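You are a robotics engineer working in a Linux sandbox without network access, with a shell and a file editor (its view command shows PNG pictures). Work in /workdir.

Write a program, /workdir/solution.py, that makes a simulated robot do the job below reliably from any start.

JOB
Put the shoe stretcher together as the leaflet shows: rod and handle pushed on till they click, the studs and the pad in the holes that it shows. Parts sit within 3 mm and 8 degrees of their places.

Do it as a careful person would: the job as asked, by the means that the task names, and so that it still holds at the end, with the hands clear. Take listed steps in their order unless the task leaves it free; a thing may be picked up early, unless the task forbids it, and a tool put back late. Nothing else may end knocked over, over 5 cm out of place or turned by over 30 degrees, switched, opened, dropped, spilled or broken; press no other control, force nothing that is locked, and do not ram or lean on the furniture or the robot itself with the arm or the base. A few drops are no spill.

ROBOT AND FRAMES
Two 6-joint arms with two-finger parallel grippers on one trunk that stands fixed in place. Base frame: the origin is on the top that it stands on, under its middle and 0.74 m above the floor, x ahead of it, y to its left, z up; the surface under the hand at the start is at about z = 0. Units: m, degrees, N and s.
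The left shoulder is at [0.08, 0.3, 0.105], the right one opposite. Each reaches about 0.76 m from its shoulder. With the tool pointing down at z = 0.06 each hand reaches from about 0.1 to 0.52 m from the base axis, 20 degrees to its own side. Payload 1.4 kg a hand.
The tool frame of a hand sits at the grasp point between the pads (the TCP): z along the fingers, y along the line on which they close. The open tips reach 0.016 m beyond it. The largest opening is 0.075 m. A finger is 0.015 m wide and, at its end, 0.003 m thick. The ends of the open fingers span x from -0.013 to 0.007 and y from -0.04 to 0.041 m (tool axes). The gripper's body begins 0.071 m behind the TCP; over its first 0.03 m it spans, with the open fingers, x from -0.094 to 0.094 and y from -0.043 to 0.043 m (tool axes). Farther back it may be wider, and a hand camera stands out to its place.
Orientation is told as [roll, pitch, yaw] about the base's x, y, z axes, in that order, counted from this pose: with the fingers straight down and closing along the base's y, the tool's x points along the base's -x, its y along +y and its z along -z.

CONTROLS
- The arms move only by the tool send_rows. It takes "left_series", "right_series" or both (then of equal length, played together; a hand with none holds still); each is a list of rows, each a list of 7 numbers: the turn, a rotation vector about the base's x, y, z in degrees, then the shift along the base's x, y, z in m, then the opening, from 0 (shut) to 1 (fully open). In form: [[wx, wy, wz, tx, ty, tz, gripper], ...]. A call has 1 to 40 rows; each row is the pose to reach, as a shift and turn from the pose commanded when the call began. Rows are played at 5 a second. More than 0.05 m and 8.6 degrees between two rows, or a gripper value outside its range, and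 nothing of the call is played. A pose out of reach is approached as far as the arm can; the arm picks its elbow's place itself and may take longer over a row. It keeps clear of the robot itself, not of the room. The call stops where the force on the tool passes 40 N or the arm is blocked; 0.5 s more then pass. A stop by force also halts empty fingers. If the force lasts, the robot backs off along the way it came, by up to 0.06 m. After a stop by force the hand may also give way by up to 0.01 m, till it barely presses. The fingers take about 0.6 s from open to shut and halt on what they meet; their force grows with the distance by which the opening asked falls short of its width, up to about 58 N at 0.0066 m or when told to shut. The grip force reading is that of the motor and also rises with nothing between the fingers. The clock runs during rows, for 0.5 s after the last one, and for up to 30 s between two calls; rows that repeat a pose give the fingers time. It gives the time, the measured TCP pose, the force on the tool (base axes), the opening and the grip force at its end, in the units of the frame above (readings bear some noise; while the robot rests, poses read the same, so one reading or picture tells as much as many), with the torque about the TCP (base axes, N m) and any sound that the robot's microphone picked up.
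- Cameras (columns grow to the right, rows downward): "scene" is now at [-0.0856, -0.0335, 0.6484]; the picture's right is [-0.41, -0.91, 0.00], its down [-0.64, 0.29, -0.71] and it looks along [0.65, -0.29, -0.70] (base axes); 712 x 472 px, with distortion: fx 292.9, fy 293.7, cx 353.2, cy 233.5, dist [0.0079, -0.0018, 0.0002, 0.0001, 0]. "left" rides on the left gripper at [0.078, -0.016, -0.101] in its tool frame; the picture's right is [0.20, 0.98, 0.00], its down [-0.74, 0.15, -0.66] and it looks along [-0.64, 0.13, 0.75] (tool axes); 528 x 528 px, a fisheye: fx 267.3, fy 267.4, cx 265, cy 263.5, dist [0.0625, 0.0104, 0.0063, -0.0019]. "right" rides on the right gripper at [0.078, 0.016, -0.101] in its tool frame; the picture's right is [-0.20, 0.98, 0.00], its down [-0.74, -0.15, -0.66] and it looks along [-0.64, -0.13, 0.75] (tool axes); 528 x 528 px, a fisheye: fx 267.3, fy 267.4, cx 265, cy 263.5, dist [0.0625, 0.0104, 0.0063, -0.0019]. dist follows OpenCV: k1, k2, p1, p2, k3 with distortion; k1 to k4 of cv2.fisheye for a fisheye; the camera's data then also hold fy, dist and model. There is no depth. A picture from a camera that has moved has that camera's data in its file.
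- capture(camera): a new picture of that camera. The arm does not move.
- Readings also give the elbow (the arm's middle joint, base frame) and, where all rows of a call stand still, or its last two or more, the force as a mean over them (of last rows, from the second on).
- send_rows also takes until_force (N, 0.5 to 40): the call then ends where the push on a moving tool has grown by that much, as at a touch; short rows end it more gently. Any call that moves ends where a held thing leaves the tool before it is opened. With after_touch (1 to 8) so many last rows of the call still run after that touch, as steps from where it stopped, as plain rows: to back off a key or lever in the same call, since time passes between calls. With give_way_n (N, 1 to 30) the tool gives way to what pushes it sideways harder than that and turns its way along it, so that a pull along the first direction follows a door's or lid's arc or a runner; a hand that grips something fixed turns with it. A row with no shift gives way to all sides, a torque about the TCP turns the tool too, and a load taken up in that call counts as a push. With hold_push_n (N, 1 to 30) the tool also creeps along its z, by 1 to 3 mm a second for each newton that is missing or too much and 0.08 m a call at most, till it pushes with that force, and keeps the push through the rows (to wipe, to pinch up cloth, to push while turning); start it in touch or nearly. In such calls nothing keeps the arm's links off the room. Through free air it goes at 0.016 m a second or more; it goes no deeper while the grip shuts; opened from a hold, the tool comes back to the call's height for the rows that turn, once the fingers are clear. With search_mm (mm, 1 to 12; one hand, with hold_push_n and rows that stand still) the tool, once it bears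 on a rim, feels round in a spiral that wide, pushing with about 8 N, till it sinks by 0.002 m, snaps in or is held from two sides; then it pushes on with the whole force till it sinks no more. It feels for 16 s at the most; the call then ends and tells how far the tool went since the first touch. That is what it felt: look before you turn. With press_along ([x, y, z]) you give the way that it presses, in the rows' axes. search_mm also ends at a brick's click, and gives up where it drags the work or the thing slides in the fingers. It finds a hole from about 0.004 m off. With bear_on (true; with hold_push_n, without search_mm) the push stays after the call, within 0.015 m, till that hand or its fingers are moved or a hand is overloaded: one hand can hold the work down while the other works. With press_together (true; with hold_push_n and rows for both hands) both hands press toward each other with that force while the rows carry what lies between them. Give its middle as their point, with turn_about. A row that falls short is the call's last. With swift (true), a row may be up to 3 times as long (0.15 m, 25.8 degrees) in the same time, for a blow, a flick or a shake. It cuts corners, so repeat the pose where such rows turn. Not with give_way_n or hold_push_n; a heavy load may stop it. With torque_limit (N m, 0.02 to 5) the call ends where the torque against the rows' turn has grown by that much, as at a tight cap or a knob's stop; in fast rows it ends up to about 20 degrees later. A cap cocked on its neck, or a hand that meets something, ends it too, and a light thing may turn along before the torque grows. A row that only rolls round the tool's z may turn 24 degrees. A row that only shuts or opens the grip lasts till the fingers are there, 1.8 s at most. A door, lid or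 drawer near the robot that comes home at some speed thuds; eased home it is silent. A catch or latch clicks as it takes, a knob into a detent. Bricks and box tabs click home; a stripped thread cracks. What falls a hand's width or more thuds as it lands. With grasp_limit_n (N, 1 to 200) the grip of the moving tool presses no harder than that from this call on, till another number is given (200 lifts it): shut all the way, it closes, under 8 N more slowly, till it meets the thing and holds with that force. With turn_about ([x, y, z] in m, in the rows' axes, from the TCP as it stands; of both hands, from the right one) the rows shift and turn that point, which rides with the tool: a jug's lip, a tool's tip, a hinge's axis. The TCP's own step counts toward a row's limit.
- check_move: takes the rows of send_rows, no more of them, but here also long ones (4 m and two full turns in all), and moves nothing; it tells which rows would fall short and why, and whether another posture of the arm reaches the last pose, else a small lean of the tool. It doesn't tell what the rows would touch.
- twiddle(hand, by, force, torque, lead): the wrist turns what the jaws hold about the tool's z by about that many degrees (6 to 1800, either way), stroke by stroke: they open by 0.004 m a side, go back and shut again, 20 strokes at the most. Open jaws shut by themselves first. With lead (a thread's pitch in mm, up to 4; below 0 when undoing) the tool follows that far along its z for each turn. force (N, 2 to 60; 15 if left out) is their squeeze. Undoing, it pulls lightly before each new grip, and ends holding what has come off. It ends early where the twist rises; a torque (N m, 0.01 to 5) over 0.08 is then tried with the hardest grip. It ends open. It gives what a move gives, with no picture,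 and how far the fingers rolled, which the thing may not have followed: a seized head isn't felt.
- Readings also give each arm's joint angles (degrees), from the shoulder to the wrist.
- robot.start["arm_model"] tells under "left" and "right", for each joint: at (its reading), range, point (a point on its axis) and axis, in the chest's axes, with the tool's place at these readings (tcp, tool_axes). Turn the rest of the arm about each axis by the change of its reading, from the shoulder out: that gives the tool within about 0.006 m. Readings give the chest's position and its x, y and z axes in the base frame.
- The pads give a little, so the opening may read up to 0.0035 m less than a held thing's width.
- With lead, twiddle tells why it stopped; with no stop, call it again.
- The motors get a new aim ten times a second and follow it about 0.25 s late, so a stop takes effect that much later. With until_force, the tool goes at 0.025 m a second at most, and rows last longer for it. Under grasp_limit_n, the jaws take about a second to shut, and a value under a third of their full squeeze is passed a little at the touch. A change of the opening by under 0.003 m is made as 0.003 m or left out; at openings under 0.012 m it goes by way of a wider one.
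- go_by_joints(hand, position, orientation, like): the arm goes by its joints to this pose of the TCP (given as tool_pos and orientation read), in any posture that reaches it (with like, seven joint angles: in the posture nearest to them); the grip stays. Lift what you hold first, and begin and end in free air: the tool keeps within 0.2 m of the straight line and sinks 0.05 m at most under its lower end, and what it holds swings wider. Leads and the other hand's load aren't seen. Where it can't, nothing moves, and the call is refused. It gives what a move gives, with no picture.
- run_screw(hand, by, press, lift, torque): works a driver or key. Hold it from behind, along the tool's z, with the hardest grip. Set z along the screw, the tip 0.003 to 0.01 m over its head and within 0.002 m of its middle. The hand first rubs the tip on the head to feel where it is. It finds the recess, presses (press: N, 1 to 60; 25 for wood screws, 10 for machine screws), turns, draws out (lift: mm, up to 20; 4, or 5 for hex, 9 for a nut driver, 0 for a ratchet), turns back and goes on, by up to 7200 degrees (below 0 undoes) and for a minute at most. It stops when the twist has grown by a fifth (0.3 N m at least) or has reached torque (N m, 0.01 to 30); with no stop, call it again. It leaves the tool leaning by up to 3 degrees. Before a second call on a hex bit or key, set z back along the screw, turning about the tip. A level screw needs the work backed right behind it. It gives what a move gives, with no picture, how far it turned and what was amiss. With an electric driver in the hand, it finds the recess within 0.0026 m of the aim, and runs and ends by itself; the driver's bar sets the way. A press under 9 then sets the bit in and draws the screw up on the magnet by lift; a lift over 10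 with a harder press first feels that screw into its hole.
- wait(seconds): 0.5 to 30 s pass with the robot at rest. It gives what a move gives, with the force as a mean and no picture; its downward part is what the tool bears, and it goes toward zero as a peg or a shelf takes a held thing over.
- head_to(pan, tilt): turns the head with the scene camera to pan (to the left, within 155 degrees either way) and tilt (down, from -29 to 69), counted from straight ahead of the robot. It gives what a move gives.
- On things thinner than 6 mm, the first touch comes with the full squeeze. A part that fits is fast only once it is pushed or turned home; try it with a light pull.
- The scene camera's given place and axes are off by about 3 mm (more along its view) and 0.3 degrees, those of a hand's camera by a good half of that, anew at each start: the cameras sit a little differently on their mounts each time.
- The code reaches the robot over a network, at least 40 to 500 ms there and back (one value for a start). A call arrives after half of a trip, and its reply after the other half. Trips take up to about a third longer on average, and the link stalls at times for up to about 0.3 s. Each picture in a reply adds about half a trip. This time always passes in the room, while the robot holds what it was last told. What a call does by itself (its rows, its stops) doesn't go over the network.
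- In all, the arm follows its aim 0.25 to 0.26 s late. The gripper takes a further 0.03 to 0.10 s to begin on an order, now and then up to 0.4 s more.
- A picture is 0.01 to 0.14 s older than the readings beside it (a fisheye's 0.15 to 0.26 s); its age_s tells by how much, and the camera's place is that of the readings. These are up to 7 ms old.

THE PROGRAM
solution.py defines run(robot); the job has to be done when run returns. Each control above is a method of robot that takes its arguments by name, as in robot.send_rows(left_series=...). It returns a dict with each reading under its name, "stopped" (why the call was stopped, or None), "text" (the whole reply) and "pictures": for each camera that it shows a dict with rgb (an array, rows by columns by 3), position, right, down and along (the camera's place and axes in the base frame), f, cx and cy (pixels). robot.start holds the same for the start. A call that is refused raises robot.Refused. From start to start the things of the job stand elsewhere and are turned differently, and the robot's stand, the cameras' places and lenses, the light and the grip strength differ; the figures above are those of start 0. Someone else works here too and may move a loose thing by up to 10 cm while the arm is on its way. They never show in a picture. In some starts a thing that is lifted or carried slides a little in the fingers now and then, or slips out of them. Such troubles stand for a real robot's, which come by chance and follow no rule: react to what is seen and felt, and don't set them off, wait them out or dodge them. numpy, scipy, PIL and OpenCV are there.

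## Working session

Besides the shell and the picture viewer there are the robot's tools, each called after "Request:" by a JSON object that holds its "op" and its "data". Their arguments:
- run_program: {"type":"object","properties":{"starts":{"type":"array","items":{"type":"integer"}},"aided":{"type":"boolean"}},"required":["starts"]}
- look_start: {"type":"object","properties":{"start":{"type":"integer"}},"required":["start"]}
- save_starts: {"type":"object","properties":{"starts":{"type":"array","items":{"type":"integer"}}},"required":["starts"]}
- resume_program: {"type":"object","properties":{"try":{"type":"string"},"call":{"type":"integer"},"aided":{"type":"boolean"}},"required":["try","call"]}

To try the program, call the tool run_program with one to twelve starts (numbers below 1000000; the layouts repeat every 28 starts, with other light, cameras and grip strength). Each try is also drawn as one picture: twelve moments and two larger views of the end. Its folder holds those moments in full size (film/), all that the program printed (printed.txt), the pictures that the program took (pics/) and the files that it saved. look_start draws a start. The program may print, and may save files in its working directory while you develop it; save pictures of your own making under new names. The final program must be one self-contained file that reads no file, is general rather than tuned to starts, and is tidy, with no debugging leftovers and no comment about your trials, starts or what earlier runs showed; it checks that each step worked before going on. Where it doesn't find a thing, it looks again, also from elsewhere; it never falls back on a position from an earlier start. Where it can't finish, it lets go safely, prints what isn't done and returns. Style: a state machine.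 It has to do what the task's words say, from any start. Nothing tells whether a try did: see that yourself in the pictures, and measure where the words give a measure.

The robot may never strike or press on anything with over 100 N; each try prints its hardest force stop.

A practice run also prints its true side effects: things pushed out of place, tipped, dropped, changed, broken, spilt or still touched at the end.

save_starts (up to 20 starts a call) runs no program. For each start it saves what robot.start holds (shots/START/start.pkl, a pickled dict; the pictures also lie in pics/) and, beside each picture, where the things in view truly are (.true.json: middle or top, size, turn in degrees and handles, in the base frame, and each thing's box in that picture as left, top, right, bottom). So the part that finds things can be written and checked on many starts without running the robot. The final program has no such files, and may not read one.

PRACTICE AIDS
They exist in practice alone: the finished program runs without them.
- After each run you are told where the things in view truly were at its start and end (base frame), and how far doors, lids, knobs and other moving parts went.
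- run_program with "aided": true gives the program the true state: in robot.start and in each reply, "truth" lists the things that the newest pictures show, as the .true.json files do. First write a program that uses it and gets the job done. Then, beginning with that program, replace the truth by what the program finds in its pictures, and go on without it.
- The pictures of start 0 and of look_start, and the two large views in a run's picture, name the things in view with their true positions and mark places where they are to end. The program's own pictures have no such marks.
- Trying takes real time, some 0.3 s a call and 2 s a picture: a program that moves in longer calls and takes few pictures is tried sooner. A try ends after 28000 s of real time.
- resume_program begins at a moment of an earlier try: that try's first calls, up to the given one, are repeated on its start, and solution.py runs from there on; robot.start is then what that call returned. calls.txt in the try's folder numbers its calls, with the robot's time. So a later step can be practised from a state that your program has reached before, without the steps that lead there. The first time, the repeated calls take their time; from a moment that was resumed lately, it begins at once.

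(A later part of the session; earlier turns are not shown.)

```bash
cd /workdir && cat src/c_vision.py
```

```text
# ---------------------------------------------------------------- pictures

MAT_COLOUR = np.array([85.0, 97.0, 90.0])


def ramp(values, zero, one):
    return np.clip((values - zero) / (one - zero), 0, 1)


def sample(image, pixels):
    flat = pixels.reshape(len(pixels), -1, 2).astype(np.float32)
    values = cv2.remap(image, flat[..., 0], flat[..., 1], cv2.INTER_LINEAR, borderMode=cv2.BORDER_REPLICATE)
    return values.reshape(pixels.shape[:-1] + image.shape[2:])


class Picture:
    """One picture with its lens; colours are judged relative to the green mat's."""

    def __init__(self, camera, data):
        self.camera = camera
        self.raw = np.asarray(data["rgb"], np.float32)
        self.size = np.array(self.raw.shape[1::-1])
        self.focal = np.array([data["f"], data["fy"]])
        self.centre = np.array([data["cx"], data["cy"]])
        self.fisheye = data["model"] == "fisheye"
        self.bend = np.array(data["dist"][:4] if self.fisheye else [*data["dist"][:2], 0, 0])
        self.given_pose = frame(data["right"], data["along"], data["position"])
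        self.balance(MAT_COLOUR)

    def balance(self, mat_colour, saturation=1.0):
        self.rgb = cv2.GaussianBlur(self.raw, (0, 0), 0.6) * (MAT_COLOUR / mat_colour).astype(np.float32)
        logs = np.log(self.rgb + 4) - np.log(MAT_COLOUR + 4).astype(np.float32)
        self.tones = (logs[..., 0] - logs[..., 1]) / saturation, (logs[..., 2] - logs[..., 1]) / saturation, logs[..., 1]
        self.masks = {}

    def _distort(self, t):
        k, s = self.bend, t * t
        return t * (1 + s * (k[0] + s * (k[1] + s * (k[2] + s * k[3]))))

    def pixels(self, points):
        """Where points in the camera's frame appear."""
        off = np.hypot(points[..., 0], points[..., 1])
        angle = np.minimum(np.arctan2(off, points[..., 2]), 1.4)
        radius = self._distort(angle if self.fisheye else np.tan(np.minimum(angle, 1.1)))
        return points[..., :2] * (radius / np.maximum(off, 1e-12))[..., None] * self.focal + self.centre

    def rays(self, pixels):
        plane = (pixels - self.centre) / self.focal
        radius = np.linalg.norm(plane, axis=-1, keepdims=True)
        grid = np.linspace(0, 1.9 if not self.fisheye else 1.4, 1500)
        t = np.interp(radius, self._distort(grid), grid)
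        angle = t if self.fisheye else np.arctan(t)
        return np.concatenate([unit(plane) * np.sin(angle), np.cos(angle)], axis=-1)

    def shows(self, pixels, border=4):
        inside = ((pixels > border) & (pixels < self.size - 1 - border)).all(-1)
        return inside & (np.linalg.norm(pixels - self.centre, axis=-1) < 305) if self.fisheye else inside

    def mask(self, colour):
        """How well each pixel has one of the named colours, from 0 to 1."""
        if colour not in self.masks:
            self.masks[colour] = self._judge(colour, *self.tones).astype(np.float32)
        return self.masks[colour]

    def _judge(self, colour, red, blue, light):
        if colour == "mat":
            return ramp(red - 0.3 * blue, 0.16, 0.05) * ramp(np.abs(blue), 0.22, 0.10) * ramp(light, -1.2, -0.8)
        if colour == "wood":
            return (ramp(red - 0.5 * blue, 0.16, 0.34) * ramp(red + blue, 0.55, 0.35) * ramp(blue, -0.70, -0.52)
                    * ramp(light, -1.1, -0.7))
        if colour == "lit wood":
            brightest = cv2.dilate(self.rgb[..., 0] * self.mask("wood"), np.ones((9, 9)))
            return self.mask("wood") * ramp(self.rgb[..., 0] / (brightest + 1), 0.62, 0.82)
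        if colour == "beech":
            return self.mask("wood") * ramp(red, 0.32, 0.39)
        if colour == "brass":
            return ramp(blue + 0.6 * red, -0.17, -0.38) * ramp(blue, -0.35, -0.55)
        if colour == "red":
            return ramp(red + blue, 0.35, 0.70) * ramp(red, 0.4, 0.65)
        if colour == "blue":
            return ramp(blue - red, 0.2, 0.5)
        if colour == "steel":
            return ramp(red, 0.04, 0.11) * ramp(red - blue, 0.55, 0.35) * ramp(red, 0.33, 0.26) * ramp(light, -0.6, -0.4)
        if colour == "hole":
            around = cv2.morphologyEx(np.ascontiguousarray(self.rgb[..., 0]), cv2.MORPH_CLOSE, np.ones((27, 27)))
            return ramp(self.rgb[..., 0] / (around + 1), 0.75, 0.45)
        grey = ramp(blue, -0.16, -0.05) * ramp(blue, 0.40, 0.28) * ramp(red, 0.45, 0.3)
        if colour == "finger":
            return ramp(light, -0.15, -0.4) * ramp(blue, -0.35, -0.2) * ramp(np.abs(red - 0.15), 0.35, 0.2)
        if colour == "black":
            return grey * ramp(light, 0.05, -0.2) * np.maximum(ramp(red + blue, 0.03, 0.12), ramp(light, -0.45, -0.7))
        return grey * ramp(light, 0.15, 0.4)

    def find_edges(self, pixels, normals, reach, colour):
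        """Along each outward normal, the offset at which `colour` ends, and how sure that is.

        Sureness is -1 where the colour goes on past the outline, so that there is nothing to be seen.
        """
        steps = np.arange(-math.ceil(reach.max()) - 2.5, math.ceil(reach.max()) + 2.6, 0.5)
        line = pixels[:, None] + steps[:, None] * normals[:, None]
        along = (normals[:, ::-1] * [1, -1])[:, None]
        signal = 300 * self.tones[0][..., None].repeat(2, -1) if colour == "steel" else self.rgb  # steel mirrors lamps
        rgb = sum(sample(signal, line + k * along) for k in (-1, 0, 1)) / 3
        mask = sample(self.mask(colour), line)
        slope = (rgb[:, 7:-3] - rgb[:, 3:-7])
        slope = np.linalg.norm(slope - 0.45 * slope.mean(-1, keepdims=True), axis=-1)
        inner, outer = np.maximum(mask[:, :-10], mask[:, 2:-8]), np.minimum(mask[:, 10:], mask[:, 8:-2])
        sure = (inner - outer) * ramp(slope, 3, 12)
        steps = steps[5:-5]
        peak = (slope[:, 1:-1] >= slope[:, :-2]) & (slope[:, 1:-1] > slope[:, 2:])
        near = np.abs(steps[1:-1]) / reach[:, None]
        score = sure[:, 1:-1] * peak * (near <= 1) * (1 - 0.5 * near) * np.minimum(slope[:, 1:-1], 60) ** 0.3
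        rows, best = np.arange(len(pixels)), score.argmax(1) + 1
        before, at, after = (slope[rows, best + k] for k in (-1, 0, 1))
        offset = steps[best] + 0.25 * (before - after) / np.minimum(before - 2 * at + after, -1e-6)
        sure = np.where(score[rows, best - 1] > 0, sure[rows, best], 0)
        blank = mask[:, np.abs(np.abs(np.arange(mask.shape[1]) - mask.shape[1] // 2) - 5) <= 1].min(1) > 0.25
        found = np.where(sure > 0.25, offset, np.nan)
        beside = np.lib.stride_tricks.sliding_window_view(np.pad(found, 3, constant_values=np.nan), 7)
        support = (np.abs(beside - found[:, None]) < 1 + 0.15 * reach[:, None]).sum(1)
        return offset, np.where(support >= 3, sure * support / 7, -1.0 * blank)


# ---------------------------------------------------------------- the world as the robot believes it

class Body:
    """A rigid thing, placed relative to a parent: another body, a hand or the base (None)."""

    def __init__(self, name, states):
        self.name, self.states = name, states
        self.parent = None
        self.local = None


class Outline:
    """Points on the visible outline of one solid in one picture."""

    def __init__(self, body, solid, points, normals):
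        self.body, self.solid, self.points, self.normals = body, solid, points, normals


class Match:
    """How a thing's outline agrees with a picture: points on an edge, points that tell anything, all points."""

    def __init__(self, agreed=0, telling=0, shown=0):
        self.agreed, self.telling, self.shown = agreed, telling, shown
        self.share = agreed / max(telling, 0.5 * shown, 1)

    def __add__(self, other):
        return Match(self.agreed + other.agreed, self.telling + other.telling, self.shown + other.shown)

    def confirms(self):
        return self.agreed >= 12 and self.share >= 0.6

    def refutes(self):
        return self.telling >= 15 and self.agreed < 0.4 * self.telling


class World:
    """A Kalman filter over the places of all things and over the errors of arms and cameras.

    An arm's errors are its joints' offsets, their sag under the arm's weight, a shift of its foot,
    a slack that fades as it moves, and its camera's seat. Pictures correct everything together, by
    matching the outlines of the things' models to colour edges.
    """

    ARM_SPREAD = np.concatenate([
        np.array([1.5, 1.5, 1.5, 3, 3, 3]) * DEG, np.array([0, 0.6, 0.6, 6, 6, 0]) * 1e-3, [5 * MM] * 3,
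        [0.25 * DEG] * 3, [0.8 * MM] * 3, [0.2 * DEG] * 3, [1.3 * MM, 1.3 * MM, 2.5 * MM]])
    OFFSET, SAG, FOOT, SLACK, SEAT = slice(0, 6), slice(6, 12), slice(12, 15), slice(15, 21), slice(21, 27)
    USUAL_SAG = np.array([0, 1, 1, 10, 10, 0]) * 1e-3
    SCENE_SPREAD = np.array([0.3 * DEG] * 3 + [3 * MM, 3 * MM, 5 * MM])

    def __init__(self, start):
        count = len(self.ARM_SPREAD)
        self.states = {"left": slice(0, count), "right": slice(count, 2 * count),
                       "scene": slice(2 * count, 2 * count + 6)}
        first = 2 * count + 6
        self.bodies = {name: Body(name, slice(first + 6 * i, first + 6 * i + 6)) for i, name in enumerate(SHAPES)}
        self.errors = np.zeros(first)
        for side in SIDES:
            self.errors[self.states[side]][self.SAG] = self.USUAL_SAG
        spread = np.concatenate([self.ARM_SPREAD, self.ARM_SPREAD, self.SCENE_SPREAD, np.zeros(6 * len(SHAPES))])
        self.cov = np.diag(spread ** 2)
        self.joints = {side: read_joints(start, side) for side in SIDES}
        self.opening = {side: start[side + "_opening"] for side in SIDES}
        self.mount = {side: inverse(read_tool(start, side)) @ Picture(side, start["pictures"][side]).given_pose
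                      for side in SIDES}
        self.mount_readings = {side: 0 for side in SIDES}
        self.colours = {}

    # -- arms

    def learn_mount(self, picture):
        """Averages the readings of a camera's place on its hand."""
        side = picture.camera
        self.mount_readings[side] += 1
        old, new = self.mount[side], inverse(Chain(side, self.joints[side]).tool) @ picture.given_pose
        self.mount[side] = nudged(old, step_between(old, new) / self.mount_readings[side])

    def take_readings(self, reply):
        for side in SIDES:
            q = read_joints(reply, side)
            travel = np.abs(q - self.joints[side]).max()
            self.joints[side], self.opening[side] = q, reply[side + "_opening"]
            self.loosen_arm(side, math.exp(-travel / (25 * DEG) - 0.01))

    def loosen_arm(self, side, keep):
        slack = np.arange(self.states[side].start, self.states[side].stop)[self.SLACK]
        self.errors[slack] *= keep
        self.cov[slack] *= keep
        self.cov[:, slack] *= keep
        self.cov[slack, slack] += (1 - keep ** 2) * self.ARM_SPREAD[self.SLACK] ** 2

    def true_chain(self, side, q):
        errors = self.errors[self.states[side]]
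        return Chain(side, q + errors[self.OFFSET] + errors[self.SAG] * Chain(side, q).weight_torques())

    def hand_at(self, side, q):
        """Where the hand truly is when the joints read q."""
        errors = self.errors[self.states[side]]
        tool = shift(errors[self.FOOT]) @ self.true_chain(side, q).tool
        return tool @ nudged(np.eye(4), errors[self.SLACK])

    def rough_joints(self, side, tools):
        """The joint readings for one pose of the hand or many, but for the arm's sag."""
        errors = self.errors[self.states[side]]
        bare = shift(-errors[self.FOOT]) @ tools @ inverse(nudged(np.eye(4), errors[self.SLACK]))
        return solve_joints(side, bare) - errors[self.OFFSET]

    def joints_for(self, side, tool):
        """The joint readings that truly bring the hand to a pose."""
        q = self.rough_joints(side, tool)
        return q - self.errors[self.states[side]][self.SAG] * Chain(side, q).weight_torques()

    # -- poses and how they depend on the state

    def pose(self, name):
        if name is None:
            return np.eye(4)
        if name in SIDES:
            return self.hand_at(name, self.joints[name])
        return self.pose(self.bodies[name].parent) @ self.bodies[name].local

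    def relative(self, name, to):
        return inverse(self.pose(to)) @ self.pose(name)

    def twists(self, name):
        result = np.zeros((6, len(self.cov)))
        if name in SIDES:
            own, tool = result[:, self.states[name]], self.pose(name)
            own[:, self.OFFSET] = self.true_chain(name, self.joints[name]).twists()
            own[:, self.SAG] = own[:, self.OFFSET] * Chain(name, self.joints[name]).weight_torques()
            own[3:, self.FOOT] = np.eye(3)
            own[:, self.SLACK] = twist_matrix(tool[:3, :3], tool[:3, 3])
        elif name is not None:
            body = self.bodies[name]
            result = self.twists(body.parent)
            result[:, body.states] = twist_matrix(self.pose(body.parent)[:3, :3], self.pose(name)[:3, 3])
        return result

    def camera_pose(self, picture):
        if picture.camera == "scene":
            return picture.given_pose @ nudged(np.eye(4), self.errors[self.states["scene"]])
        return self.pose(picture.camera) @ self.hand_camera(picture.camera)

    def hand_camera(self, side):
        return self.mount[side] @ nudged(np.eye(4), self.errors[self.states[side]][self.SEAT])

    def camera_twists(self, picture):
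        pose = self.camera_pose(picture)
        own = twist_matrix(pose[:3, :3], pose[:3, 3])
        if picture.camera == "scene":
            result = self.twists(None)
            result[:, self.states["scene"]] = own
        else:
            result = self.twists(picture.camera)
            result[:, self.states[picture.camera]][:, self.SEAT] = own
        return result

    def snapshot(self):
        return self.errors.copy(), self.cov.copy(), {n: (b.parent, b.local) for n, b in self.bodies.items()}

    def restore(self, snapshot):
        self.errors, self.cov = snapshot[0].copy(), snapshot[1].copy()
        for name, (parent, local) in snapshot[2].items():
            self.bodies[name].parent, self.bodies[name].local = parent, local

    def _step(self, step):
        self.errors = self.errors + step[:len(self.errors)]
        for body in self.known():
            body.local = nudged(body.local, step[body.states])

    def root(self, name):
        """The hand that carries a thing, or None."""
        while name in self.bodies:
            name = self.bodies[name].parent
        return name

    def family(self, name):
        """A thing and all that is on it."""
        return [name] + [member for body in self.known() if body.parent == name for member in self.family(body.name)]

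    def load(self, side):
        """The things that a hand carries."""
        return [body.name for body in self.known() if self.root(body.name) == side]

    def known(self):
        return [body for body in self.bodies.values() if self.is_known(body.name)]

    def is_known(self, name):
        body = self.bodies.get(name)
        return body is None or (body.local is not None and self.is_known(body.parent))

    # -- changing beliefs about bodies

    def place(self, name, parent, local, spread):
        """Forgets a body's past. `spread`: turns and shifts in the parent's axes."""
        body = self.bodies[name]
        body.parent, body.local = parent, local
        self.cov[body.states] = 0
        self.cov[:, body.states] = 0
        self.loosen(name, spread)

    def loosen(self, name, spread):
        states = self.bodies[name].states
        self.cov[states, states] += np.diag(np.square(spread))

    def attach(self, name, parent):
        """Gives a body a new parent; it stays where it is."""
        body, change = self.bodies[name], np.eye(len(self.cov))
        change[body.states] = self._steps(name, parent)
        self.cov = change @ self.cov @ change.T
        body.parent, body.local = parent, self.relative(name, parent)

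    def constrain(self, name, reference, misfit):
        """Tells the filter that misfit(pose relative to `reference`) is 0, give or take 1."""
        pose = self.relative(name, reference)
        value = np.asarray(misfit(pose))
        slopes = np.transpose([(misfit(nudged(pose, 1e-6 * e)) - value) / 1e-6 for e in np.eye(6)])
        slopes = slopes @ self._steps(name, reference)
        gain = self.cov @ slopes.T @ np.linalg.inv(slopes @ self.cov @ slopes.T + np.eye(len(value)))
        self.cov = self.cov - gain @ slopes @ self.cov
        self._step(-gain @ value)

    def _steps(self, name, reference):
        """How a body's pose relative to another depends on the state."""
        axes = twist_matrix(self.pose(reference)[:3, :3], self.pose(name)[:3, 3])
        return np.linalg.solve(axes, self.twists(name) - self.twists(reference))

    # -- seeing

    def placed_solids(self, camera=None):
        """(owner, solid, pose) of all that is known; of the robot, all that this camera can see."""
        result = []
        for body in self.known():
            result += [(body.name, *entry) for entry in part_solids(body.name, self.pose(body.name))]
        for side in SIDES:
            hand = self.pose(side)
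            result += [(side, solid, hand @ pose) for solid, pose in hand_solids(side, self.opening[side])
                       if side != camera or solid is not CAMERA_BLOCK]
            if side != camera:
                result += [(side + " arm", solid, pose)
                           for solid, pose in arm_solids(self.true_chain(side, self.joints[side]))]
        return result

    @staticmethod
    def hidden(points, eye, solids, owner=None, own_solid=None):
        """Which points have something in front of them, or a like-coloured part of their body behind."""
        result = np.zeros(len(points), bool)
        distance = np.linalg.norm(points - eye, axis=1)
        rays = (points - eye) / distance[:, None]
        for name, solid, pose in solids:
            if solid is own_solid or not solid.opaque or (name == owner and own_solid.upright and solid.colour is None):
                continue
            margin = solid.margin if name != owner else -3 * solid.roughness * (not own_solid.opaque)
            to_centre = carry(pose, solid.centre) - eye
            near = ~result & (to_centre @ to_centre - (rays @ to_centre) ** 2 < (solid.radius + margin) ** 2)
            if near.any():
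                enter, leave = solid.span(carry(inverse(pose), eye), rays[near] @ pose[:3, :3], margin)
                blends = name == owner and solid.colour == own_solid.colour
                result[near] = (enter < leave) & (leave > 0) & (blends | (enter < distance[near] - 0.4 * MM))
        return result

    def outlines(self, picture, names):
        camera = self.camera_pose(picture)
        solids = self.placed_solids(picture.camera)
        result = []
        for name, solid, pose in solids:
            if name not in names or solid.colour is None or not solid.samples:
                continue
            points, normals = solid.outline(carry(inverse(pose), camera[:3, 3]), 2.5 / picture.focal[0])
            points, normals = carry(pose, points), normals @ pose[:3, :3].T
            keep = picture.shows(picture.pixels(carry(inverse(camera), points)))
            keep[keep] = ~self.hidden(points[keep], camera[:3, 3], solids, name, solid)
            keep = np.flatnonzero(keep)
            if len(keep) > 2:
                keep = keep[::1 + len(keep) // solid.samples]
                result.append(Outline(name, solid, points[keep], normals[keep]))
        return result

    def colours_on(self, picture, name, xs, ys, z):
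        """The colours at the visible ones of a grid of points on a thing."""
        camera = self.camera_pose(picture)
        points = carry(self.pose(name), box(np.arange(*xs, 0.012), np.arange(*ys, 0.012), (z,)))
        pixels = picture.pixels(carry(inverse(camera), points))
        keep = picture.shows(pixels) & ~self.hidden(points, camera[:3, 3], self.placed_solids(picture.camera))
        return sample(cv2.blur(picture.raw, (3, 3)), pixels[keep]) if keep.any() else np.zeros((0, 3))

    def balance(self, picture):
        """Sets the picture's colours by the mat and the rack, wherever enough of them shows."""
        mat, saturation = self.colours.get(picture.camera, (None, 1.0))
        colours = self.colours_on(picture, "board", (-0.27, 0.28), (-0.005, 0.14), 0.001)
        if len(colours) > (5 if mat is None else 40):
            redness = (colours[:, 0] + 1) / (colours[:, 1] + 1)
            mat = np.median(colours[redness < np.percentile(redness, 30) + 0.06], axis=0)
            colours = self.colours_on(picture, "rack", (-0.27, 0.28), (-0.045, 0.05), 0.009) if self.is_known("rack") else []
            if len(colours) > 40:
                logs = np.log(colours * MAT_COLOUR / mat + 4) - np.log(MAT_COLOUR + 4)
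                saturation = float(np.clip(np.median(logs[:, 0] - logs[:, 1]) / 0.30, 0.75, 1.3))
            self.colours[picture.camera] = mat, saturation
        picture.balance(MAT_COLOUR if mat is None else mat, saturation)

    def measure(self, picture, outline, slopes, reach):
        """For each outline point: how far outside it the edge lies (pixels), and how sure that is."""
        local = carry(inverse(self.camera_pose(picture)), outline.points)
        outward = outline.normals @ self.camera_pose(picture)[:3, :3]
        pixels = picture.pixels(local)
        normals = unit(picture.pixels(local + 1e-5 * outward) - pixels)
        spread = np.sqrt(np.maximum(np.einsum("ij,ij->i", slopes @ self.cov, slopes), 0))
        offset, sure = picture.find_edges(pixels, normals, np.minimum(3 * spread + 2.5, reach), outline.solid.colour)
        seen = picture.rays(pixels + offset[:, None] * normals)
        return picture.focal[0] * np.einsum("ij,ij->i", seen, outward), sure

    def fit(self, picture, names, reaches=(24, 14, 8, 4, 2.5, 2.5), passive=(), start=None):
        """Corrects the state by the outlines of the named things and gives the Match of each.

        The search for edges narrows through `reaches` (pixels) and begins a step `start` from the
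        present state. `passive` things are only compared.
        """
        prior, total = self.snapshot(), np.zeros(len(self.cov)) if start is None else start
        self._step(total)
        for reach in reaches:
            eye, camera_twists = self.camera_pose(picture)[:3, 3], self.camera_twists(picture)
            twists = {name: self.twists(name) - camera_twists for name in names}
            information, pull = np.zeros_like(self.cov), np.zeros(len(self.cov))
            matched = {name: np.zeros(3) for name in names}
            for outline in self.outlines(picture, names):
                scale = picture.focal[0] / np.linalg.norm(outline.points - eye, axis=1, keepdims=True)
                slopes = scale * np.hstack([np.cross(outline.points, outline.normals), outline.normals])
                slopes = slopes @ twists[outline.body]
                offset, sure = self.measure(picture, outline, slopes, reach)
                noise = np.hypot(0.6, outline.solid.roughness * scale[:, 0])
                weight = np.maximum(sure, 0) * (outline.body not in passive) / (noise ** 2 + (reach / 10) ** 2)
                weight /= 1 + (offset / np.maximum(reach / 3, noise)) ** 2
                target, common = offset + slopes @ total, weight @ slopes
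                share = 1 / (weight.sum() + 1 / outline.solid.blur ** 2)  # an outline may seem evenly too wide
                information += slopes.T @ (weight[:, None] * slopes) - share * np.outer(common, common)
                pull += (weight * target) @ slopes - share * common * (weight @ target)
                matched[outline.body] += [np.sum((sure > 0) & (np.abs(offset) < 0.6 + noise)), np.sum(sure >= 0), len(sure)]
            cov = np.linalg.solve(np.eye(len(total)) + prior[1] @ information, prior[1])
            total = cov @ pull
            self.restore(prior)
            self._step(total)
        self.cov = (cov + cov.T) / 2
        return {name: Match(*counts) for name, counts in matched.items()}
```

```bash
cd /workdir && cat src/e2_eyes.py src/c2_search.py src/b_shapes.py src/b2_parts.py
```

```text
# ---------------------------------------------------------------- looking

REACHES = (40, 24, 14, 8, 4, 2.5, 2.5)
SLID = spread([0, 0, 1], [1, 1, 0])  # a thing on a level top may shift and turn a little
PUSHED = spread([0, 0, 8], [10, 10, 0])
SLIPPED = spread([3, 8, 3], [4, 0.5, 4])  # in the fingers
LYING = spread([0.7, 0.7, 6], [3, 3, 0.3])


class Eyes:
    """Takes pictures and keeps the world model true to them. lost: things that are not where they were."""

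    def __init__(self, rig):
        self.rig, self.world = rig, rig.world
        self.lost = set()
        self.picture, self.matches = None, {}

    def fit(self, fresh=(), start=None):
        """Fits all known things. A load is fitted only while `fresh`: it shows the same in every picture."""
        world, camera = self.world, self.picture.camera
        names = [body.name for body in world.known()]
        passive = [member for name in self.lost if world.is_known(name) for member in world.family(name)]
        if camera in SIDES:
            passive += [name for name in world.load(camera) if name not in fresh]
            names += [camera] * (not world.load(camera) and not self.rig.lean[camera].any())
        return world.fit(self.picture, names, REACHES, passive, start)

    def total(self, matches, name):
        return sum((matches[member] for member in self.world.family(name)), Match())

    def scenery(self, matches):
        """How well a picture is matched at all: by the board alone, or with the things on it."""
        return max(matches["board"], self.total(matches, "board"), key=lambda match: (match.confirms(), match.share))

    def look(self, camera, fresh=()):
        """Corrects the model by a new picture; tells whether the picture could be matched."""
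        world = self.world
        self.picture = self.rig.capture(camera)
        prior = world.snapshot()
        self.matches = self.fit(fresh)
        if self.scenery(self.matches).share < 0.75:
            self.try_other_starts(prior, fresh)
        if not self.scenery(self.matches).confirms():
            world.restore(prior)
            self.matches = {name: Match() for name in self.matches}
            return False
        for name in ("toe", "rack", *PARTS):
            if world.is_known(name) and world.bodies[name].parent != "toe":
                prior = self.follow(name, prior, fresh)
        return True

    def try_other_starts(self, prior, fresh):
        """A camera's place may be too far off for the search for edges to take hold at once."""
        world = self.world
        best = world.snapshot()
        for _ in range(10):
            world.restore(prior)
            start = self.rig.dice.multivariate_normal(np.zeros(len(world.cov)), world.cov, check_valid="ignore")
            matches = self.fit(fresh, start)
            if sum(matches.values(), Match()).agreed > sum(self.matches.values(), Match()).agreed:
                self.matches, best = matches, world.snapshot()
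                if self.scenery(matches).share > 0.85:
                    break
        world.restore(best)

    def follow(self, name, prior, fresh):
        """Tries whether a thing that matches badly has moved a little, else counts it lost. Gives the prior to go on with."""
        world, match = self.world, self.total(self.matches, name)
        held = world.root(name) in SIDES
        if name not in self.lost and match.telling >= 15 and match.share < (0.9 if held else 0.7):
            best = world.snapshot()
            world.restore(prior)
            world.loosen(name, SLIPPED if held else PUSHED)
            loosened = world.snapshot()
            matches = self.fit((*fresh, name))
            trial = self.total(matches, name)
            if trial.confirms() and trial.agreed > 1.15 * match.agreed + 5:
                self.matches, match, prior = matches, trial, loosened
            else:
                world.restore(best)
        if match.refutes() and name != "rack":
            self.lost.add(name)
        elif match.confirms() and match.share > 0.8:
            self.lost.discard(name)
        return prior

    def patches(self, name, count=3):
        """The places where the last picture may show a thing, likeliest first."""
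        free = open_view(self.world, self.picture, (name, *self.lost))
        return likely_places(self.world, self.picture, free, SHAPES[name][PARTS[name].key if name in PARTS else 0], count)

    def search(self, name):
        """Searches the last picture for a thing that lies on a level top; tells whether it was found for sure."""
        world, solid = self.world, SHAPES[name][0]
        rests = PARTS[name].rests if name in PARTS else [lying(name, np.eye(4))]
        free = open_view(world, self.picture, (name, *self.lost))
        turns = np.arange(0, 2 * math.pi, np.clip(solid.thickness / solid.radius / 4, 3 * DEG, 15 * DEG))
        attitudes, poses = [turn(angle * EZ) @ rest for rest in rests for angle in turns], []
        for _, place in self.patches(name):
            places, best = grid(place, 0.012 + 0.6 * solid.thickness, 0.002 + solid.thickness / 50), []
            for _, pose in rank_poses(world, self.picture, free, name, attitudes, places, 0.003):
                if len(best) < (4 if poses else 10) and all(unlike(name, pose, other) for other in best):
                    best.append(pose)
            poses += best
        prior, trials = world.snapshot(), []
        for pose in poses:
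            world.place(name, "board", inverse(world.pose("board")) @ pose, LYING if name in PARTS else 2 * SLID)
            match = sum(world.fit(self.picture, world.family(name), REACHES[2:]).values(), Match())
            score = (2 * match.agreed - match.telling) * (1 if is_usual(name, pose) else 0.7)
            trials.append((score, match, world.pose(name), world.snapshot()))
            world.restore(prior)
        if not trials:
            return False
        score, match, pose, state = max(trials, key=lambda trial: trial[0])
        rivals = [trial[0] for trial in trials if unlike(name, pose, trial[2])]
        if not match.confirms() or match.share < 0.7 or score < 1.15 * max(rivals, default=0):
            return False
        world.restore(state)
        self.lost.discard(name)
        return True


def is_usual(name, pose):
    """Whether a thing has the side up that it usually has."""
    return name not in PARTS or (pose @ inverse(PARTS[name].rests[0]))[2, 2] > 0.9


def unlike(name, pose, other):
    """Whether two poses of a thing differ by more than a fit can make up for."""
    key = SHAPES[name][0].centre
    if np.linalg.norm(carry(pose, key) - carry(other, key)) > 0.012:
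        return True
    if name == "spacer":
        return abs(pose[:3, 0] @ other[:3, 0]) < math.cos(25 * DEG)
    askew = angle_between(pose[:3, 0], other[:3, 0]) > 25 * DEG
    return askew or (name == "heel" and angle_between(pose[:3, 2], other[:3, 2]) > 25 * DEG)


# ---------------------------------------------------------------- searching a picture

def grid(centre, radius, step):
    """Level places within a radius of a centre."""
    line = np.arange(-math.floor(radius / step), math.floor(radius / step) + 1) * step
    offsets = box(line, line, (0,))
    return centre + offsets[np.linalg.norm(offsets, axis=1) <= radius]


def open_view(world, picture, names):
    """1 where the picture may show the named things, 0 where the robot or another known thing is."""
    result = np.ones(picture.raw.shape[:2], np.uint8)
    to_camera = inverse(world.camera_pose(picture))
    for owner, solid, pose in world.placed_solids(picture.camera):
        if owner not in (*names, "board", "rack") and solid.opaque:
            points = carry(to_camera @ pose, solid.outline(inverse(to_camera @ pose)[:3, 3], 0.01)[0])
            points = points[points[:, 2] > 0.2 * np.linalg.norm(points, axis=1)]
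            if len(points) > 2:
                cv2.fillConvexPoly(result, cv2.convexHull(np.round(picture.pixels(points)).astype(np.int32)), 0)
    pixels = np.stack(np.meshgrid(*map(np.arange, picture.size)), -1)
    return (result * picture.shows(pixels, border=0)).astype(np.float32)


def rank_poses(world, picture, free, name, attitudes, places, blur):
    """Tries a thing in each attitude at each place; gives (score, pose) of each attitude's best place.

    The score is the length of outline, in pixels, that has the thing's colour inside and not outside.
    `blur` (m) is how far from the outline the colours are looked at.
    """
    camera = world.camera_pose(picture)
    to_camera, middle = inverse(camera), places.mean(0)
    colours = {solid.colour for solid in SHAPES[name]} - {None, "hole"}
    masks = {colour: (picture.mask(colour) - 0.5) * free for colour in colours}
    result = []
    for attitude in attitudes:
        own = [(name, *entry) for entry in part_solids(name, shift(middle) @ attitude)]
        scores = np.zeros(len(places))
        for _, solid, pose in own:
            if solid.colour in masks and solid.samples:
                spacing = max(solid.radius / 6, 1.5 * MM) / np.linalg.norm(middle - camera[:3, 3])
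                points, normals = solid.outline(carry(inverse(pose), camera[:3, 3]), spacing)
                points, normals = carry(pose, points), normals @ pose[:3, :3].T
                shown = ~world.hidden(points, camera[:3, 3], own, name, solid)
                for side in (-1, 1) if shown.any() else ():
                    probes = (points + side * min(blur, solid.thickness / 2) * normals)[shown]
                    pixels = picture.pixels(carry(to_camera, probes + (places - middle)[:, None]))
                    scores -= side * spacing * picture.focal[0] * sample(masks[solid.colour], pixels).sum(1)
        result.append((scores.max(), shift(places[scores.argmax()]) @ attitude))
    return sorted(result, key=lambda entry: -entry[0])


def find_board(world, picture):
    """The board's rough pose, from a view of the top from above: the greenest area is the mat."""
    step = 0.006
    xs, ys = np.arange(-0.2, 1.0, step), np.arange(-0.9, 0.9, step)
    places = box(xs, ys, (MAT_HEIGHT,)).reshape(len(xs), len(ys), 3)
    pixels = picture.pixels(carry(inverse(world.camera_pose(picture)), places))
    free = sample(open_view(world, picture, ()), pixels) > 0.9
    colours = sample(cv2.medianBlur(picture.raw, 5), pixels)
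    green = np.log((colours[..., 1] + 4) / (colours[..., 0] + 4))
    greenest = free & (green >= np.percentile(green[free], 97.5))
    picture.balance(np.median(colours[greenest], axis=0))
    mat = ((sample(picture.mask("mat"), pixels) - 0.5) * free).astype(np.float32)
    offsets = box(*[np.arange(-60, 61) * step] * 2, (0,)).reshape(121, 121, 3)
    best = (0, None)
    for yaw in np.arange(0, 360, 3) * DEG:
        u, v, _ = np.moveaxis(offsets @ turn(yaw * EZ)[:3, :3], -1, 0)
        template = 2.0 * ((abs(u) < 0.29) & (v > -0.03) & (v < 0.157)) - ((abs(u) < 0.32) & (abs(v) < 0.18))
        template -= 2.0 * (np.hypot((u + 0.144) / 0.076, (v - 0.04) / 0.039) < 1)
        scores = cv2.filter2D(mat, -1, template.astype(np.float32), borderType=cv2.BORDER_CONSTANT) * step ** 2
        if scores.max() > best[0]:
            best = (scores.max(), shift(places.reshape(-1, 3)[scores.argmax()]) @ turn(yaw * EZ))
    return best[1] if best[0] > 0.04 else None


def floor_under(world, point):
    """The point straight below on the rack, the mat or the table."""
    for name, solid in (("rack", SHAPES["rack"][0]), ("board", SHAPES["board"][1])):
        if (np.abs(carry(inverse(world.pose(name)), point)) <= solid.corners.max(0))[:2].all():
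            return np.array([*point[:2], MAT_HEIGHT + RACK_HEIGHT * (name == "rack")])
    return point * [1, 1, 0]


def likely_places(world, picture, free, solid, count):
    """(strength, place) of the patches on and round the board that look most like a solid's colour and size."""
    step, size = 0.003, np.ptp(solid.corners, axis=0).prod() ** (1 / 3)
    us, vs = np.arange(-0.45, 0.45, step), np.arange(-0.33, 0.3, step)
    places = carry(world.pose("board"), box(us, vs, (size / 2,))).reshape(len(us), len(vs), 3)
    pixels = picture.pixels(carry(inverse(world.camera_pose(picture)), places))
    seen = sample(free, pixels) * picture.shows(pixels)
    colour = sample(picture.mask(solid.colour), pixels) * seen

    def mean(spread):
        values, weights = (cv2.GaussianBlur(image, (0, 0), spread / step) for image in (colour, seen))
        return values / np.maximum(weights, 0.5)

    contrast = mean(size / 3) - mean(size)
    peaks = (contrast >= cv2.dilate(contrast, np.ones((int(2 * size / step),) * 2))) & (contrast > 0.08)
    order = np.argsort(-contrast[peaks])[:count]
    return [(strength, floor_under(world, place)) for strength, place in zip(contrast[peaks][order], places[peaks][order])]
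# ---------------------------------------------------------------- shapes

class Solid:
    """A convex piece of a thing, given by its corners in millimetres.

    colour: what its outline is matched to (None: it only hides and blocks). roughness: how far the
    model may be off. margin: by how much it is widened where it hides other things. upright: it is
    the bright band on a mirroring rod, which stays on top however the rod is rolled.
    """

    def __init__(self, corners, colour=None, roughness=0.1, margin=0.5, opaque=True, samples=70, blur=0.3,
                 upright=False):
        hull = ConvexHull(np.asarray(corners, float) * MM)
        self.corners = hull.points[hull.vertices]
        self.colour, self.opaque, self.samples, self.blur = colour, opaque, samples, blur
        self.roughness, self.margin, self.upright = roughness * MM, margin * MM, upright
        self.centre = (self.corners.min(0) + self.corners.max(0)) / 2
        self.radius = np.linalg.norm(self.corners - self.centre, axis=1).max()
        _, first, plane_of = np.unique(np.round(hull.equations, 6) + 0.0, axis=0, return_index=True, return_inverse=True)
        self.planes, plane_of = hull.equations[first], plane_of.ravel()
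        self.thickness = max(np.ptp(self.corners, axis=0).min(), np.sort(np.ptp(self.corners, axis=0))[1] / 2)
        edges = [(*np.delete(hull.simplices[i], k), plane_of[i], plane_of[j])
                 for i, row in enumerate(hull.neighbors) for k, j in enumerate(row) if plane_of[i] < plane_of[j]]
        edges = np.array(edges)
        self.edge_ends, self.edge_planes = hull.points[edges[:, :2]], edges[:, 2:]
        gap = np.clip(self.radius / 8, 2.5 * MM, 20 * MM)
        along = np.vstack([np.linspace(a, b, 2 + int(np.linalg.norm(b - a) / gap)) for a, b in self.edge_ends])
        along = along[np.argsort(-np.linalg.norm(along - self.centre, axis=1))]
        self.probes = along[np.unique(np.round(along / gap), axis=0, return_index=True)[1]]

    def clearance(self, points):
        """A lower bound on the points' distances from the solid (below 0: inside)."""
        return (points @ self.planes[:, :3].T + self.planes[:, 3]).max(-1)

    def span(self, eye, rays, margin):
        """The distances at which rays enter and leave the solid."""
        height = self.planes[:, :3] @ eye + self.planes[:, 3] - margin
        closing = rays @ self.planes[:, :3].T
        distance = -height / np.where(np.abs(closing) < 1e-12, 1e-12, closing)
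        entering = closing <= -1e-12
        return np.where(entering, distance, -np.inf).max(1), np.where(entering, np.inf, distance).min(1)

    def outline(self, eye, spacing):
        """Points on the outline as seen from `eye`, `spacing` radians apart, and their outward normals."""
        facing = self.planes[:, :3] @ eye + self.planes[:, 3] > 0
        ends = self.edge_ends[facing[self.edge_planes[:, 0]] != facing[self.edge_planes[:, 1]]] - eye
        if len(ends) == 0:
            return np.zeros((0, 3)), np.zeros((0, 3))
        normals = np.cross(ends[:, 0], ends[:, 1])
        angles = np.arctan2(np.linalg.norm(normals, axis=1), np.einsum("ij,ij->i", ends[:, 0], ends[:, 1]))
        normals = unit(normals) * -np.sign(normals @ (self.centre - eye))[:, None]
        passed = np.cumsum(angles)
        marks = np.arange(spacing / 2, passed[-1], spacing)
        edge = np.searchsorted(passed, marks)
        left = passed[edge] - marks
        weights = np.column_stack([np.sin(left), np.sin(angles[edge] - left)]) / np.linalg.norm(ends[edge], axis=2)
        weights /= weights.sum(1, keepdims=True)
        return eye + np.einsum("ij,ijk->ik", weights, ends[edge]), normals[edge]


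def box(xs, ys, zs):
    return np.array(list(itertools.product(xs, ys, zs)), float)


def lathe(profile, sides=32):
    """Corners of a body turned about x, from (x, radius) pairs."""
    angles = np.arange(sides) * 2 * math.pi / sides
    return np.array([[x, radius * math.cos(a), radius * math.sin(a)] for x, radius in profile for a in angles])


def disc(centre, normal, radius, colour, **options):
    corners = lathe([(0, radius), (0.02, radius)], 20)
    return Solid(carry(frame(normal, np.cross(normal, EY), centre), corners), colour, opaque=False, **options)


# Each part's frame has its origin on the side that goes on first and x along the way it comes off.
# The board's frame lies on the mat, x along the board toward the stretcher's handle, y toward the leaflet.

MAT_HEIGHT, RACK_HEIGHT = 0.009, 0.0073
G = dict(
    toe_x=[-152, -149, -142, -130, -112, -90, -66, -35, -1],
    toe_w=[2.6, 11.4, 19.8, 28, 35, 38.8, 39, 32, 25.8],
    toe_h=[8.4, 15.4, 20.8, 25, 27.5, 30, 34.5, 41, 44], toe_n=[3.4, 3.9],
    hx=[-116, -91, -66, -39], hy=[17.], hz=[2.5, 5.5, 9.7, 15.5], hr=[2.5], bush=[8.9, 4.], axis=[24.],
    heel_x=[0.5, 20, 34, 44, 51, 54], heel_w=[26, 26, 26, 23, 17, 8], heel_z=[46, 46, 39, 3, 1.5], heel_ring=[9, 4, 0, 54.5],
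    rod=[143, 4, 20, 26, 8], band=[2.4, 3.2, 0.5], spacer=[40, 12], handle=[33.5, 9, 26.5, 6, 27], hbore=[4.2], sbore=[4.5],
    stud=[8, 7, 7, 10, 3.1, 11.4], pad=[14, 7.5, 11, 10.3, 5, 11.8], rack=[7.5, 285, 60], mat=[292, 157],
)
import os, json
if os.path.exists("/workdir/dev/G.json"):
    G.update(json.load(open("/workdir/dev/G.json")))

POSTS = [(-260.5, -30, 9), (-212.5, -30, 9), (-164.5, -30, 9), (-235.5, 30, 9)]
CRADLES = [(-47, -9.3, 4, 12.5, 24), (42, -9.3, 4, 12.5, 24), (125, -9.2, 4, 16, 19), (146, -9.2, 4, 16, 19), (229, 15, 4, 13, 20), (244, 15, 4, 13, 17)]


def make_shapes(G):
    AXIS = G["axis"][0]
    a = np.linspace(0, math.pi, 17)
    toe = [[[x, w * np.sign(math.cos(t)) * abs(math.cos(t)) ** e, h * abs(math.sin(t)) ** e - AXIS] for t in a]
           for x, w, h in zip(G["toe_x"], G["toe_w"], G["toe_h"]) for e in [2 / np.interp(x, [-152, 0], G["toe_n"])]]
    holes = [(x, s * G["hy"][0], z) for x, z in zip(G["hx"][:3], G["hz"][:3]) for s in (1, -1)] + [(G["hx"][3], 0, G["hz"][3])]
    h0, hs, top, foot, hf = G["heel_z"]
    heel = [[27.25 + (x - 27.25) * (1 - inset / 27), s * y * (1 - inset / 26), z - AXIS]
            for x, y in zip(G["heel_x"], G["heel_w"]) for s in (1, -1)
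            for z, inset in ((0, foot), (hf, 0), (hs, 0), (h0, top))]
    L, rr, c0, c1, cr = G["rod"]
    hl, hr, bx, br, bl = G["handle"]
    bw, bt, bb = G["band"]
    band = [[x, bw * math.sin(t), (bt - bb) / 2 + (bt + bb) / 2 * math.cos(t)] for x in (0, L) for t in np.arange(16) * math.pi / 8]

    def button(g, colour):
        r0, h0, r1, h1, r2, h2 = g
        return [Solid(lathe([(0, r0), (h0, r0), (h1, r1), (h2, r2)]), colour), Solid(lathe([(-13, 2.3), (0, 2.3)], 12))]
    rz, ru, rv = G["rack"]
    mu, mv = G["mat"]
    return {
        "board": [Solid(box((-mu, mu), (-mv, mv), (-0.02, 0)), "mat", opaque=False, samples=200, blur=0.15),
                  Solid(box((-300, 300), (-165, 165), (-9, -0.1)), margin=0)],
        "rack": [Solid(box((-ru, ru), (-rv, rv), (rz - 0.02, rz)), "lit wood", opaque=False, samples=160, blur=0.15),
                 Solid(box((-ru, ru), (-rv, rv), (0, rz - 0.1)), margin=0)]
                + [Solid(carry(frame(EZ, EX, (x, y, 0)), lathe([(7, r), (23.3, r)], 12)), margin=0) for x, y, r in POSTS]
                + [Solid(box((x - dx, x + dx), (y + s * dy, y + s * (dy - 7)), (7, z)), margin=0.5) for x, y, dx, dy, z in CRADLES for s in (1, -1)],
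        "leaflet": [Solid(np.vstack([box((-210, 210), (-96.5, -93), (0,)), box((-210, 210), (56, 59.5), (265,))]), "white", roughness=1.5, margin=3),
                    Solid(np.vstack([box((-210, 210), (-93, 96.5), (0,)), box((-210, 210), (59.5,), (265,))]) * [0.99, 1, 0.99], "white", samples=0)],
        "toe": [Solid(np.vstack(toe[:6]), "beech", roughness=0.4, samples=70, blur=0.4), Solid(np.vstack(toe[5:]), "beech", roughness=0.4, samples=70, blur=0.4),
                Solid(lathe([(x, G["bush"][0]) for x in G["bush"][1:]]), "brass", opaque=False, roughness=0.2)]
               + [disc(np.array(h), (-0.15, h[1] * 0.005, 1), G["hr"][0], "hole", blur=1.0) for h in holes],
        "heel": [Solid(heel, "beech", roughness=0.3, samples=120)]
                + [Solid(lathe([(x, G["heel_ring"][0]) for x in G["heel_ring"][i:i + 2]]), "brass", opaque=False) for i in (1, 3)],
        "rod": [Solid(band, "steel", roughness=0.3, samples=120, blur=1.0, upright=True), Solid(lathe([(c0, cr), (c1, cr)]), "brass"),
                Solid(lathe([(0, rr), (L, rr)], 12))],
        "spacer": [Solid(lathe([(0, G["spacer"][1]), (G["spacer"][0], G["spacer"][1])]), "black")],
        "handle": [Solid(lathe([(0, hr), (hl, hr)]), "red"),
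                   Solid(carry(frame(EY, EZ, (bx, 0, 0)), lathe([(-bl, br - 1), (1 - bl, br), (bl - 1, br), (bl, br - 1)], 20)), "red")],
        "stud1": button(G["stud"], "white"), "stud2": button(G["stud"], "white"), "stud3": button(G["stud"], "white"),
        "pad": button(G["pad"], "blue"),
    }


SHAPES = make_shapes(G)
HOLES = [(x, s * G["hy"][0], z) for x, z in zip(G["hx"][:3], G["hz"][:3]) for s in (1, -1)] + [(G["hx"][3], 0, G["hz"][3])]

F = dict(f=[6, -2, 3, 16, 7, -24, 7, 0, 0])
if os.path.exists("/workdir/dev/F.json"):
    F.update(json.load(open("/workdir/dev/F.json")))


def make_fingers(F):
    x0, x1, t0, z0, x2, x3, t1, y0, y1 = F["f"]
    tip = np.vstack([box((x0, x1), (y0, t0), (z0,)), box((x2, x3), (y1, t1), (-14,))])
    root = np.vstack([box((x2 + 0.1, x3 - 0.1), (y1 - 0.1, t1 + 0.1), (-13,)), box((7, -62), (0, 26), (-50,)), box((7, -88), (0, 26), (-72,))])
    return {sign: [Solid(tip * [1, sign, 1], "finger", margin=1.0), Solid(root * [1, sign, 1], "finger", margin=2, samples=0)] for sign in (1, -1)}


FINGERS = make_fingers(F)
PALM = Solid(box((7, -90), (-46, 46), (-61, -95)), margin=2)
NECK = Solid(carry(frame(EZ, EX, (-44, 0, 0)), lathe([(-200, 31), (-90, 31)], 12)), margin=2)
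CAMERA_BLOCK = Solid(box((-18, 18), (-18, 18), (-26, 3)), margin=5)
LIMBS = [Solid(lathe([(-40, radius), (length / MM + 40, radius)], 8), margin=10)
         for length, radius in ((0.105, 50), (UPPER_ARM, 50), (FOREARM, 45), (WRIST, 45))]
HAND_CAMERA = {side: frame((0.203 * s, 0.979, 0), (-0.643, 0.133 * s, 0.754), (0.078, -0.016 * s, -0.101))
               for side, s in (("left", 1), ("right", -1))}


FIXTURES = [Solid(box((-1000, 1500), (-1500, 1500), (-50, 0))), Solid(lathe([(0, 60), (700, 60)], 12)[:, ::-1], margin=10)]


def part_solids(name, pose):
    return [(solid, righted(pose) if solid.upright else pose) for solid in SHAPES[name]]


def hand_solids(side, opening):
    """The gripper's solids with their poses in the tool's frame."""
    result = [(solid, shift(0, sign * opening / 2, 0)) for sign in (1, -1) for solid in FINGERS[sign]]
    return result + [(PALM, np.eye(4)), (NECK, np.eye(4)), (CAMERA_BLOCK, HAND_CAMERA[side])]


def arm_solids(chain):
    points = [chain.points[0] * [1, 1, 0], *chain.points[1:5]]
    return [(solid, frame(unit(b - a), chain.axes[1], a)) for solid, a, b in zip(LIMBS, points, points[1:])]
```

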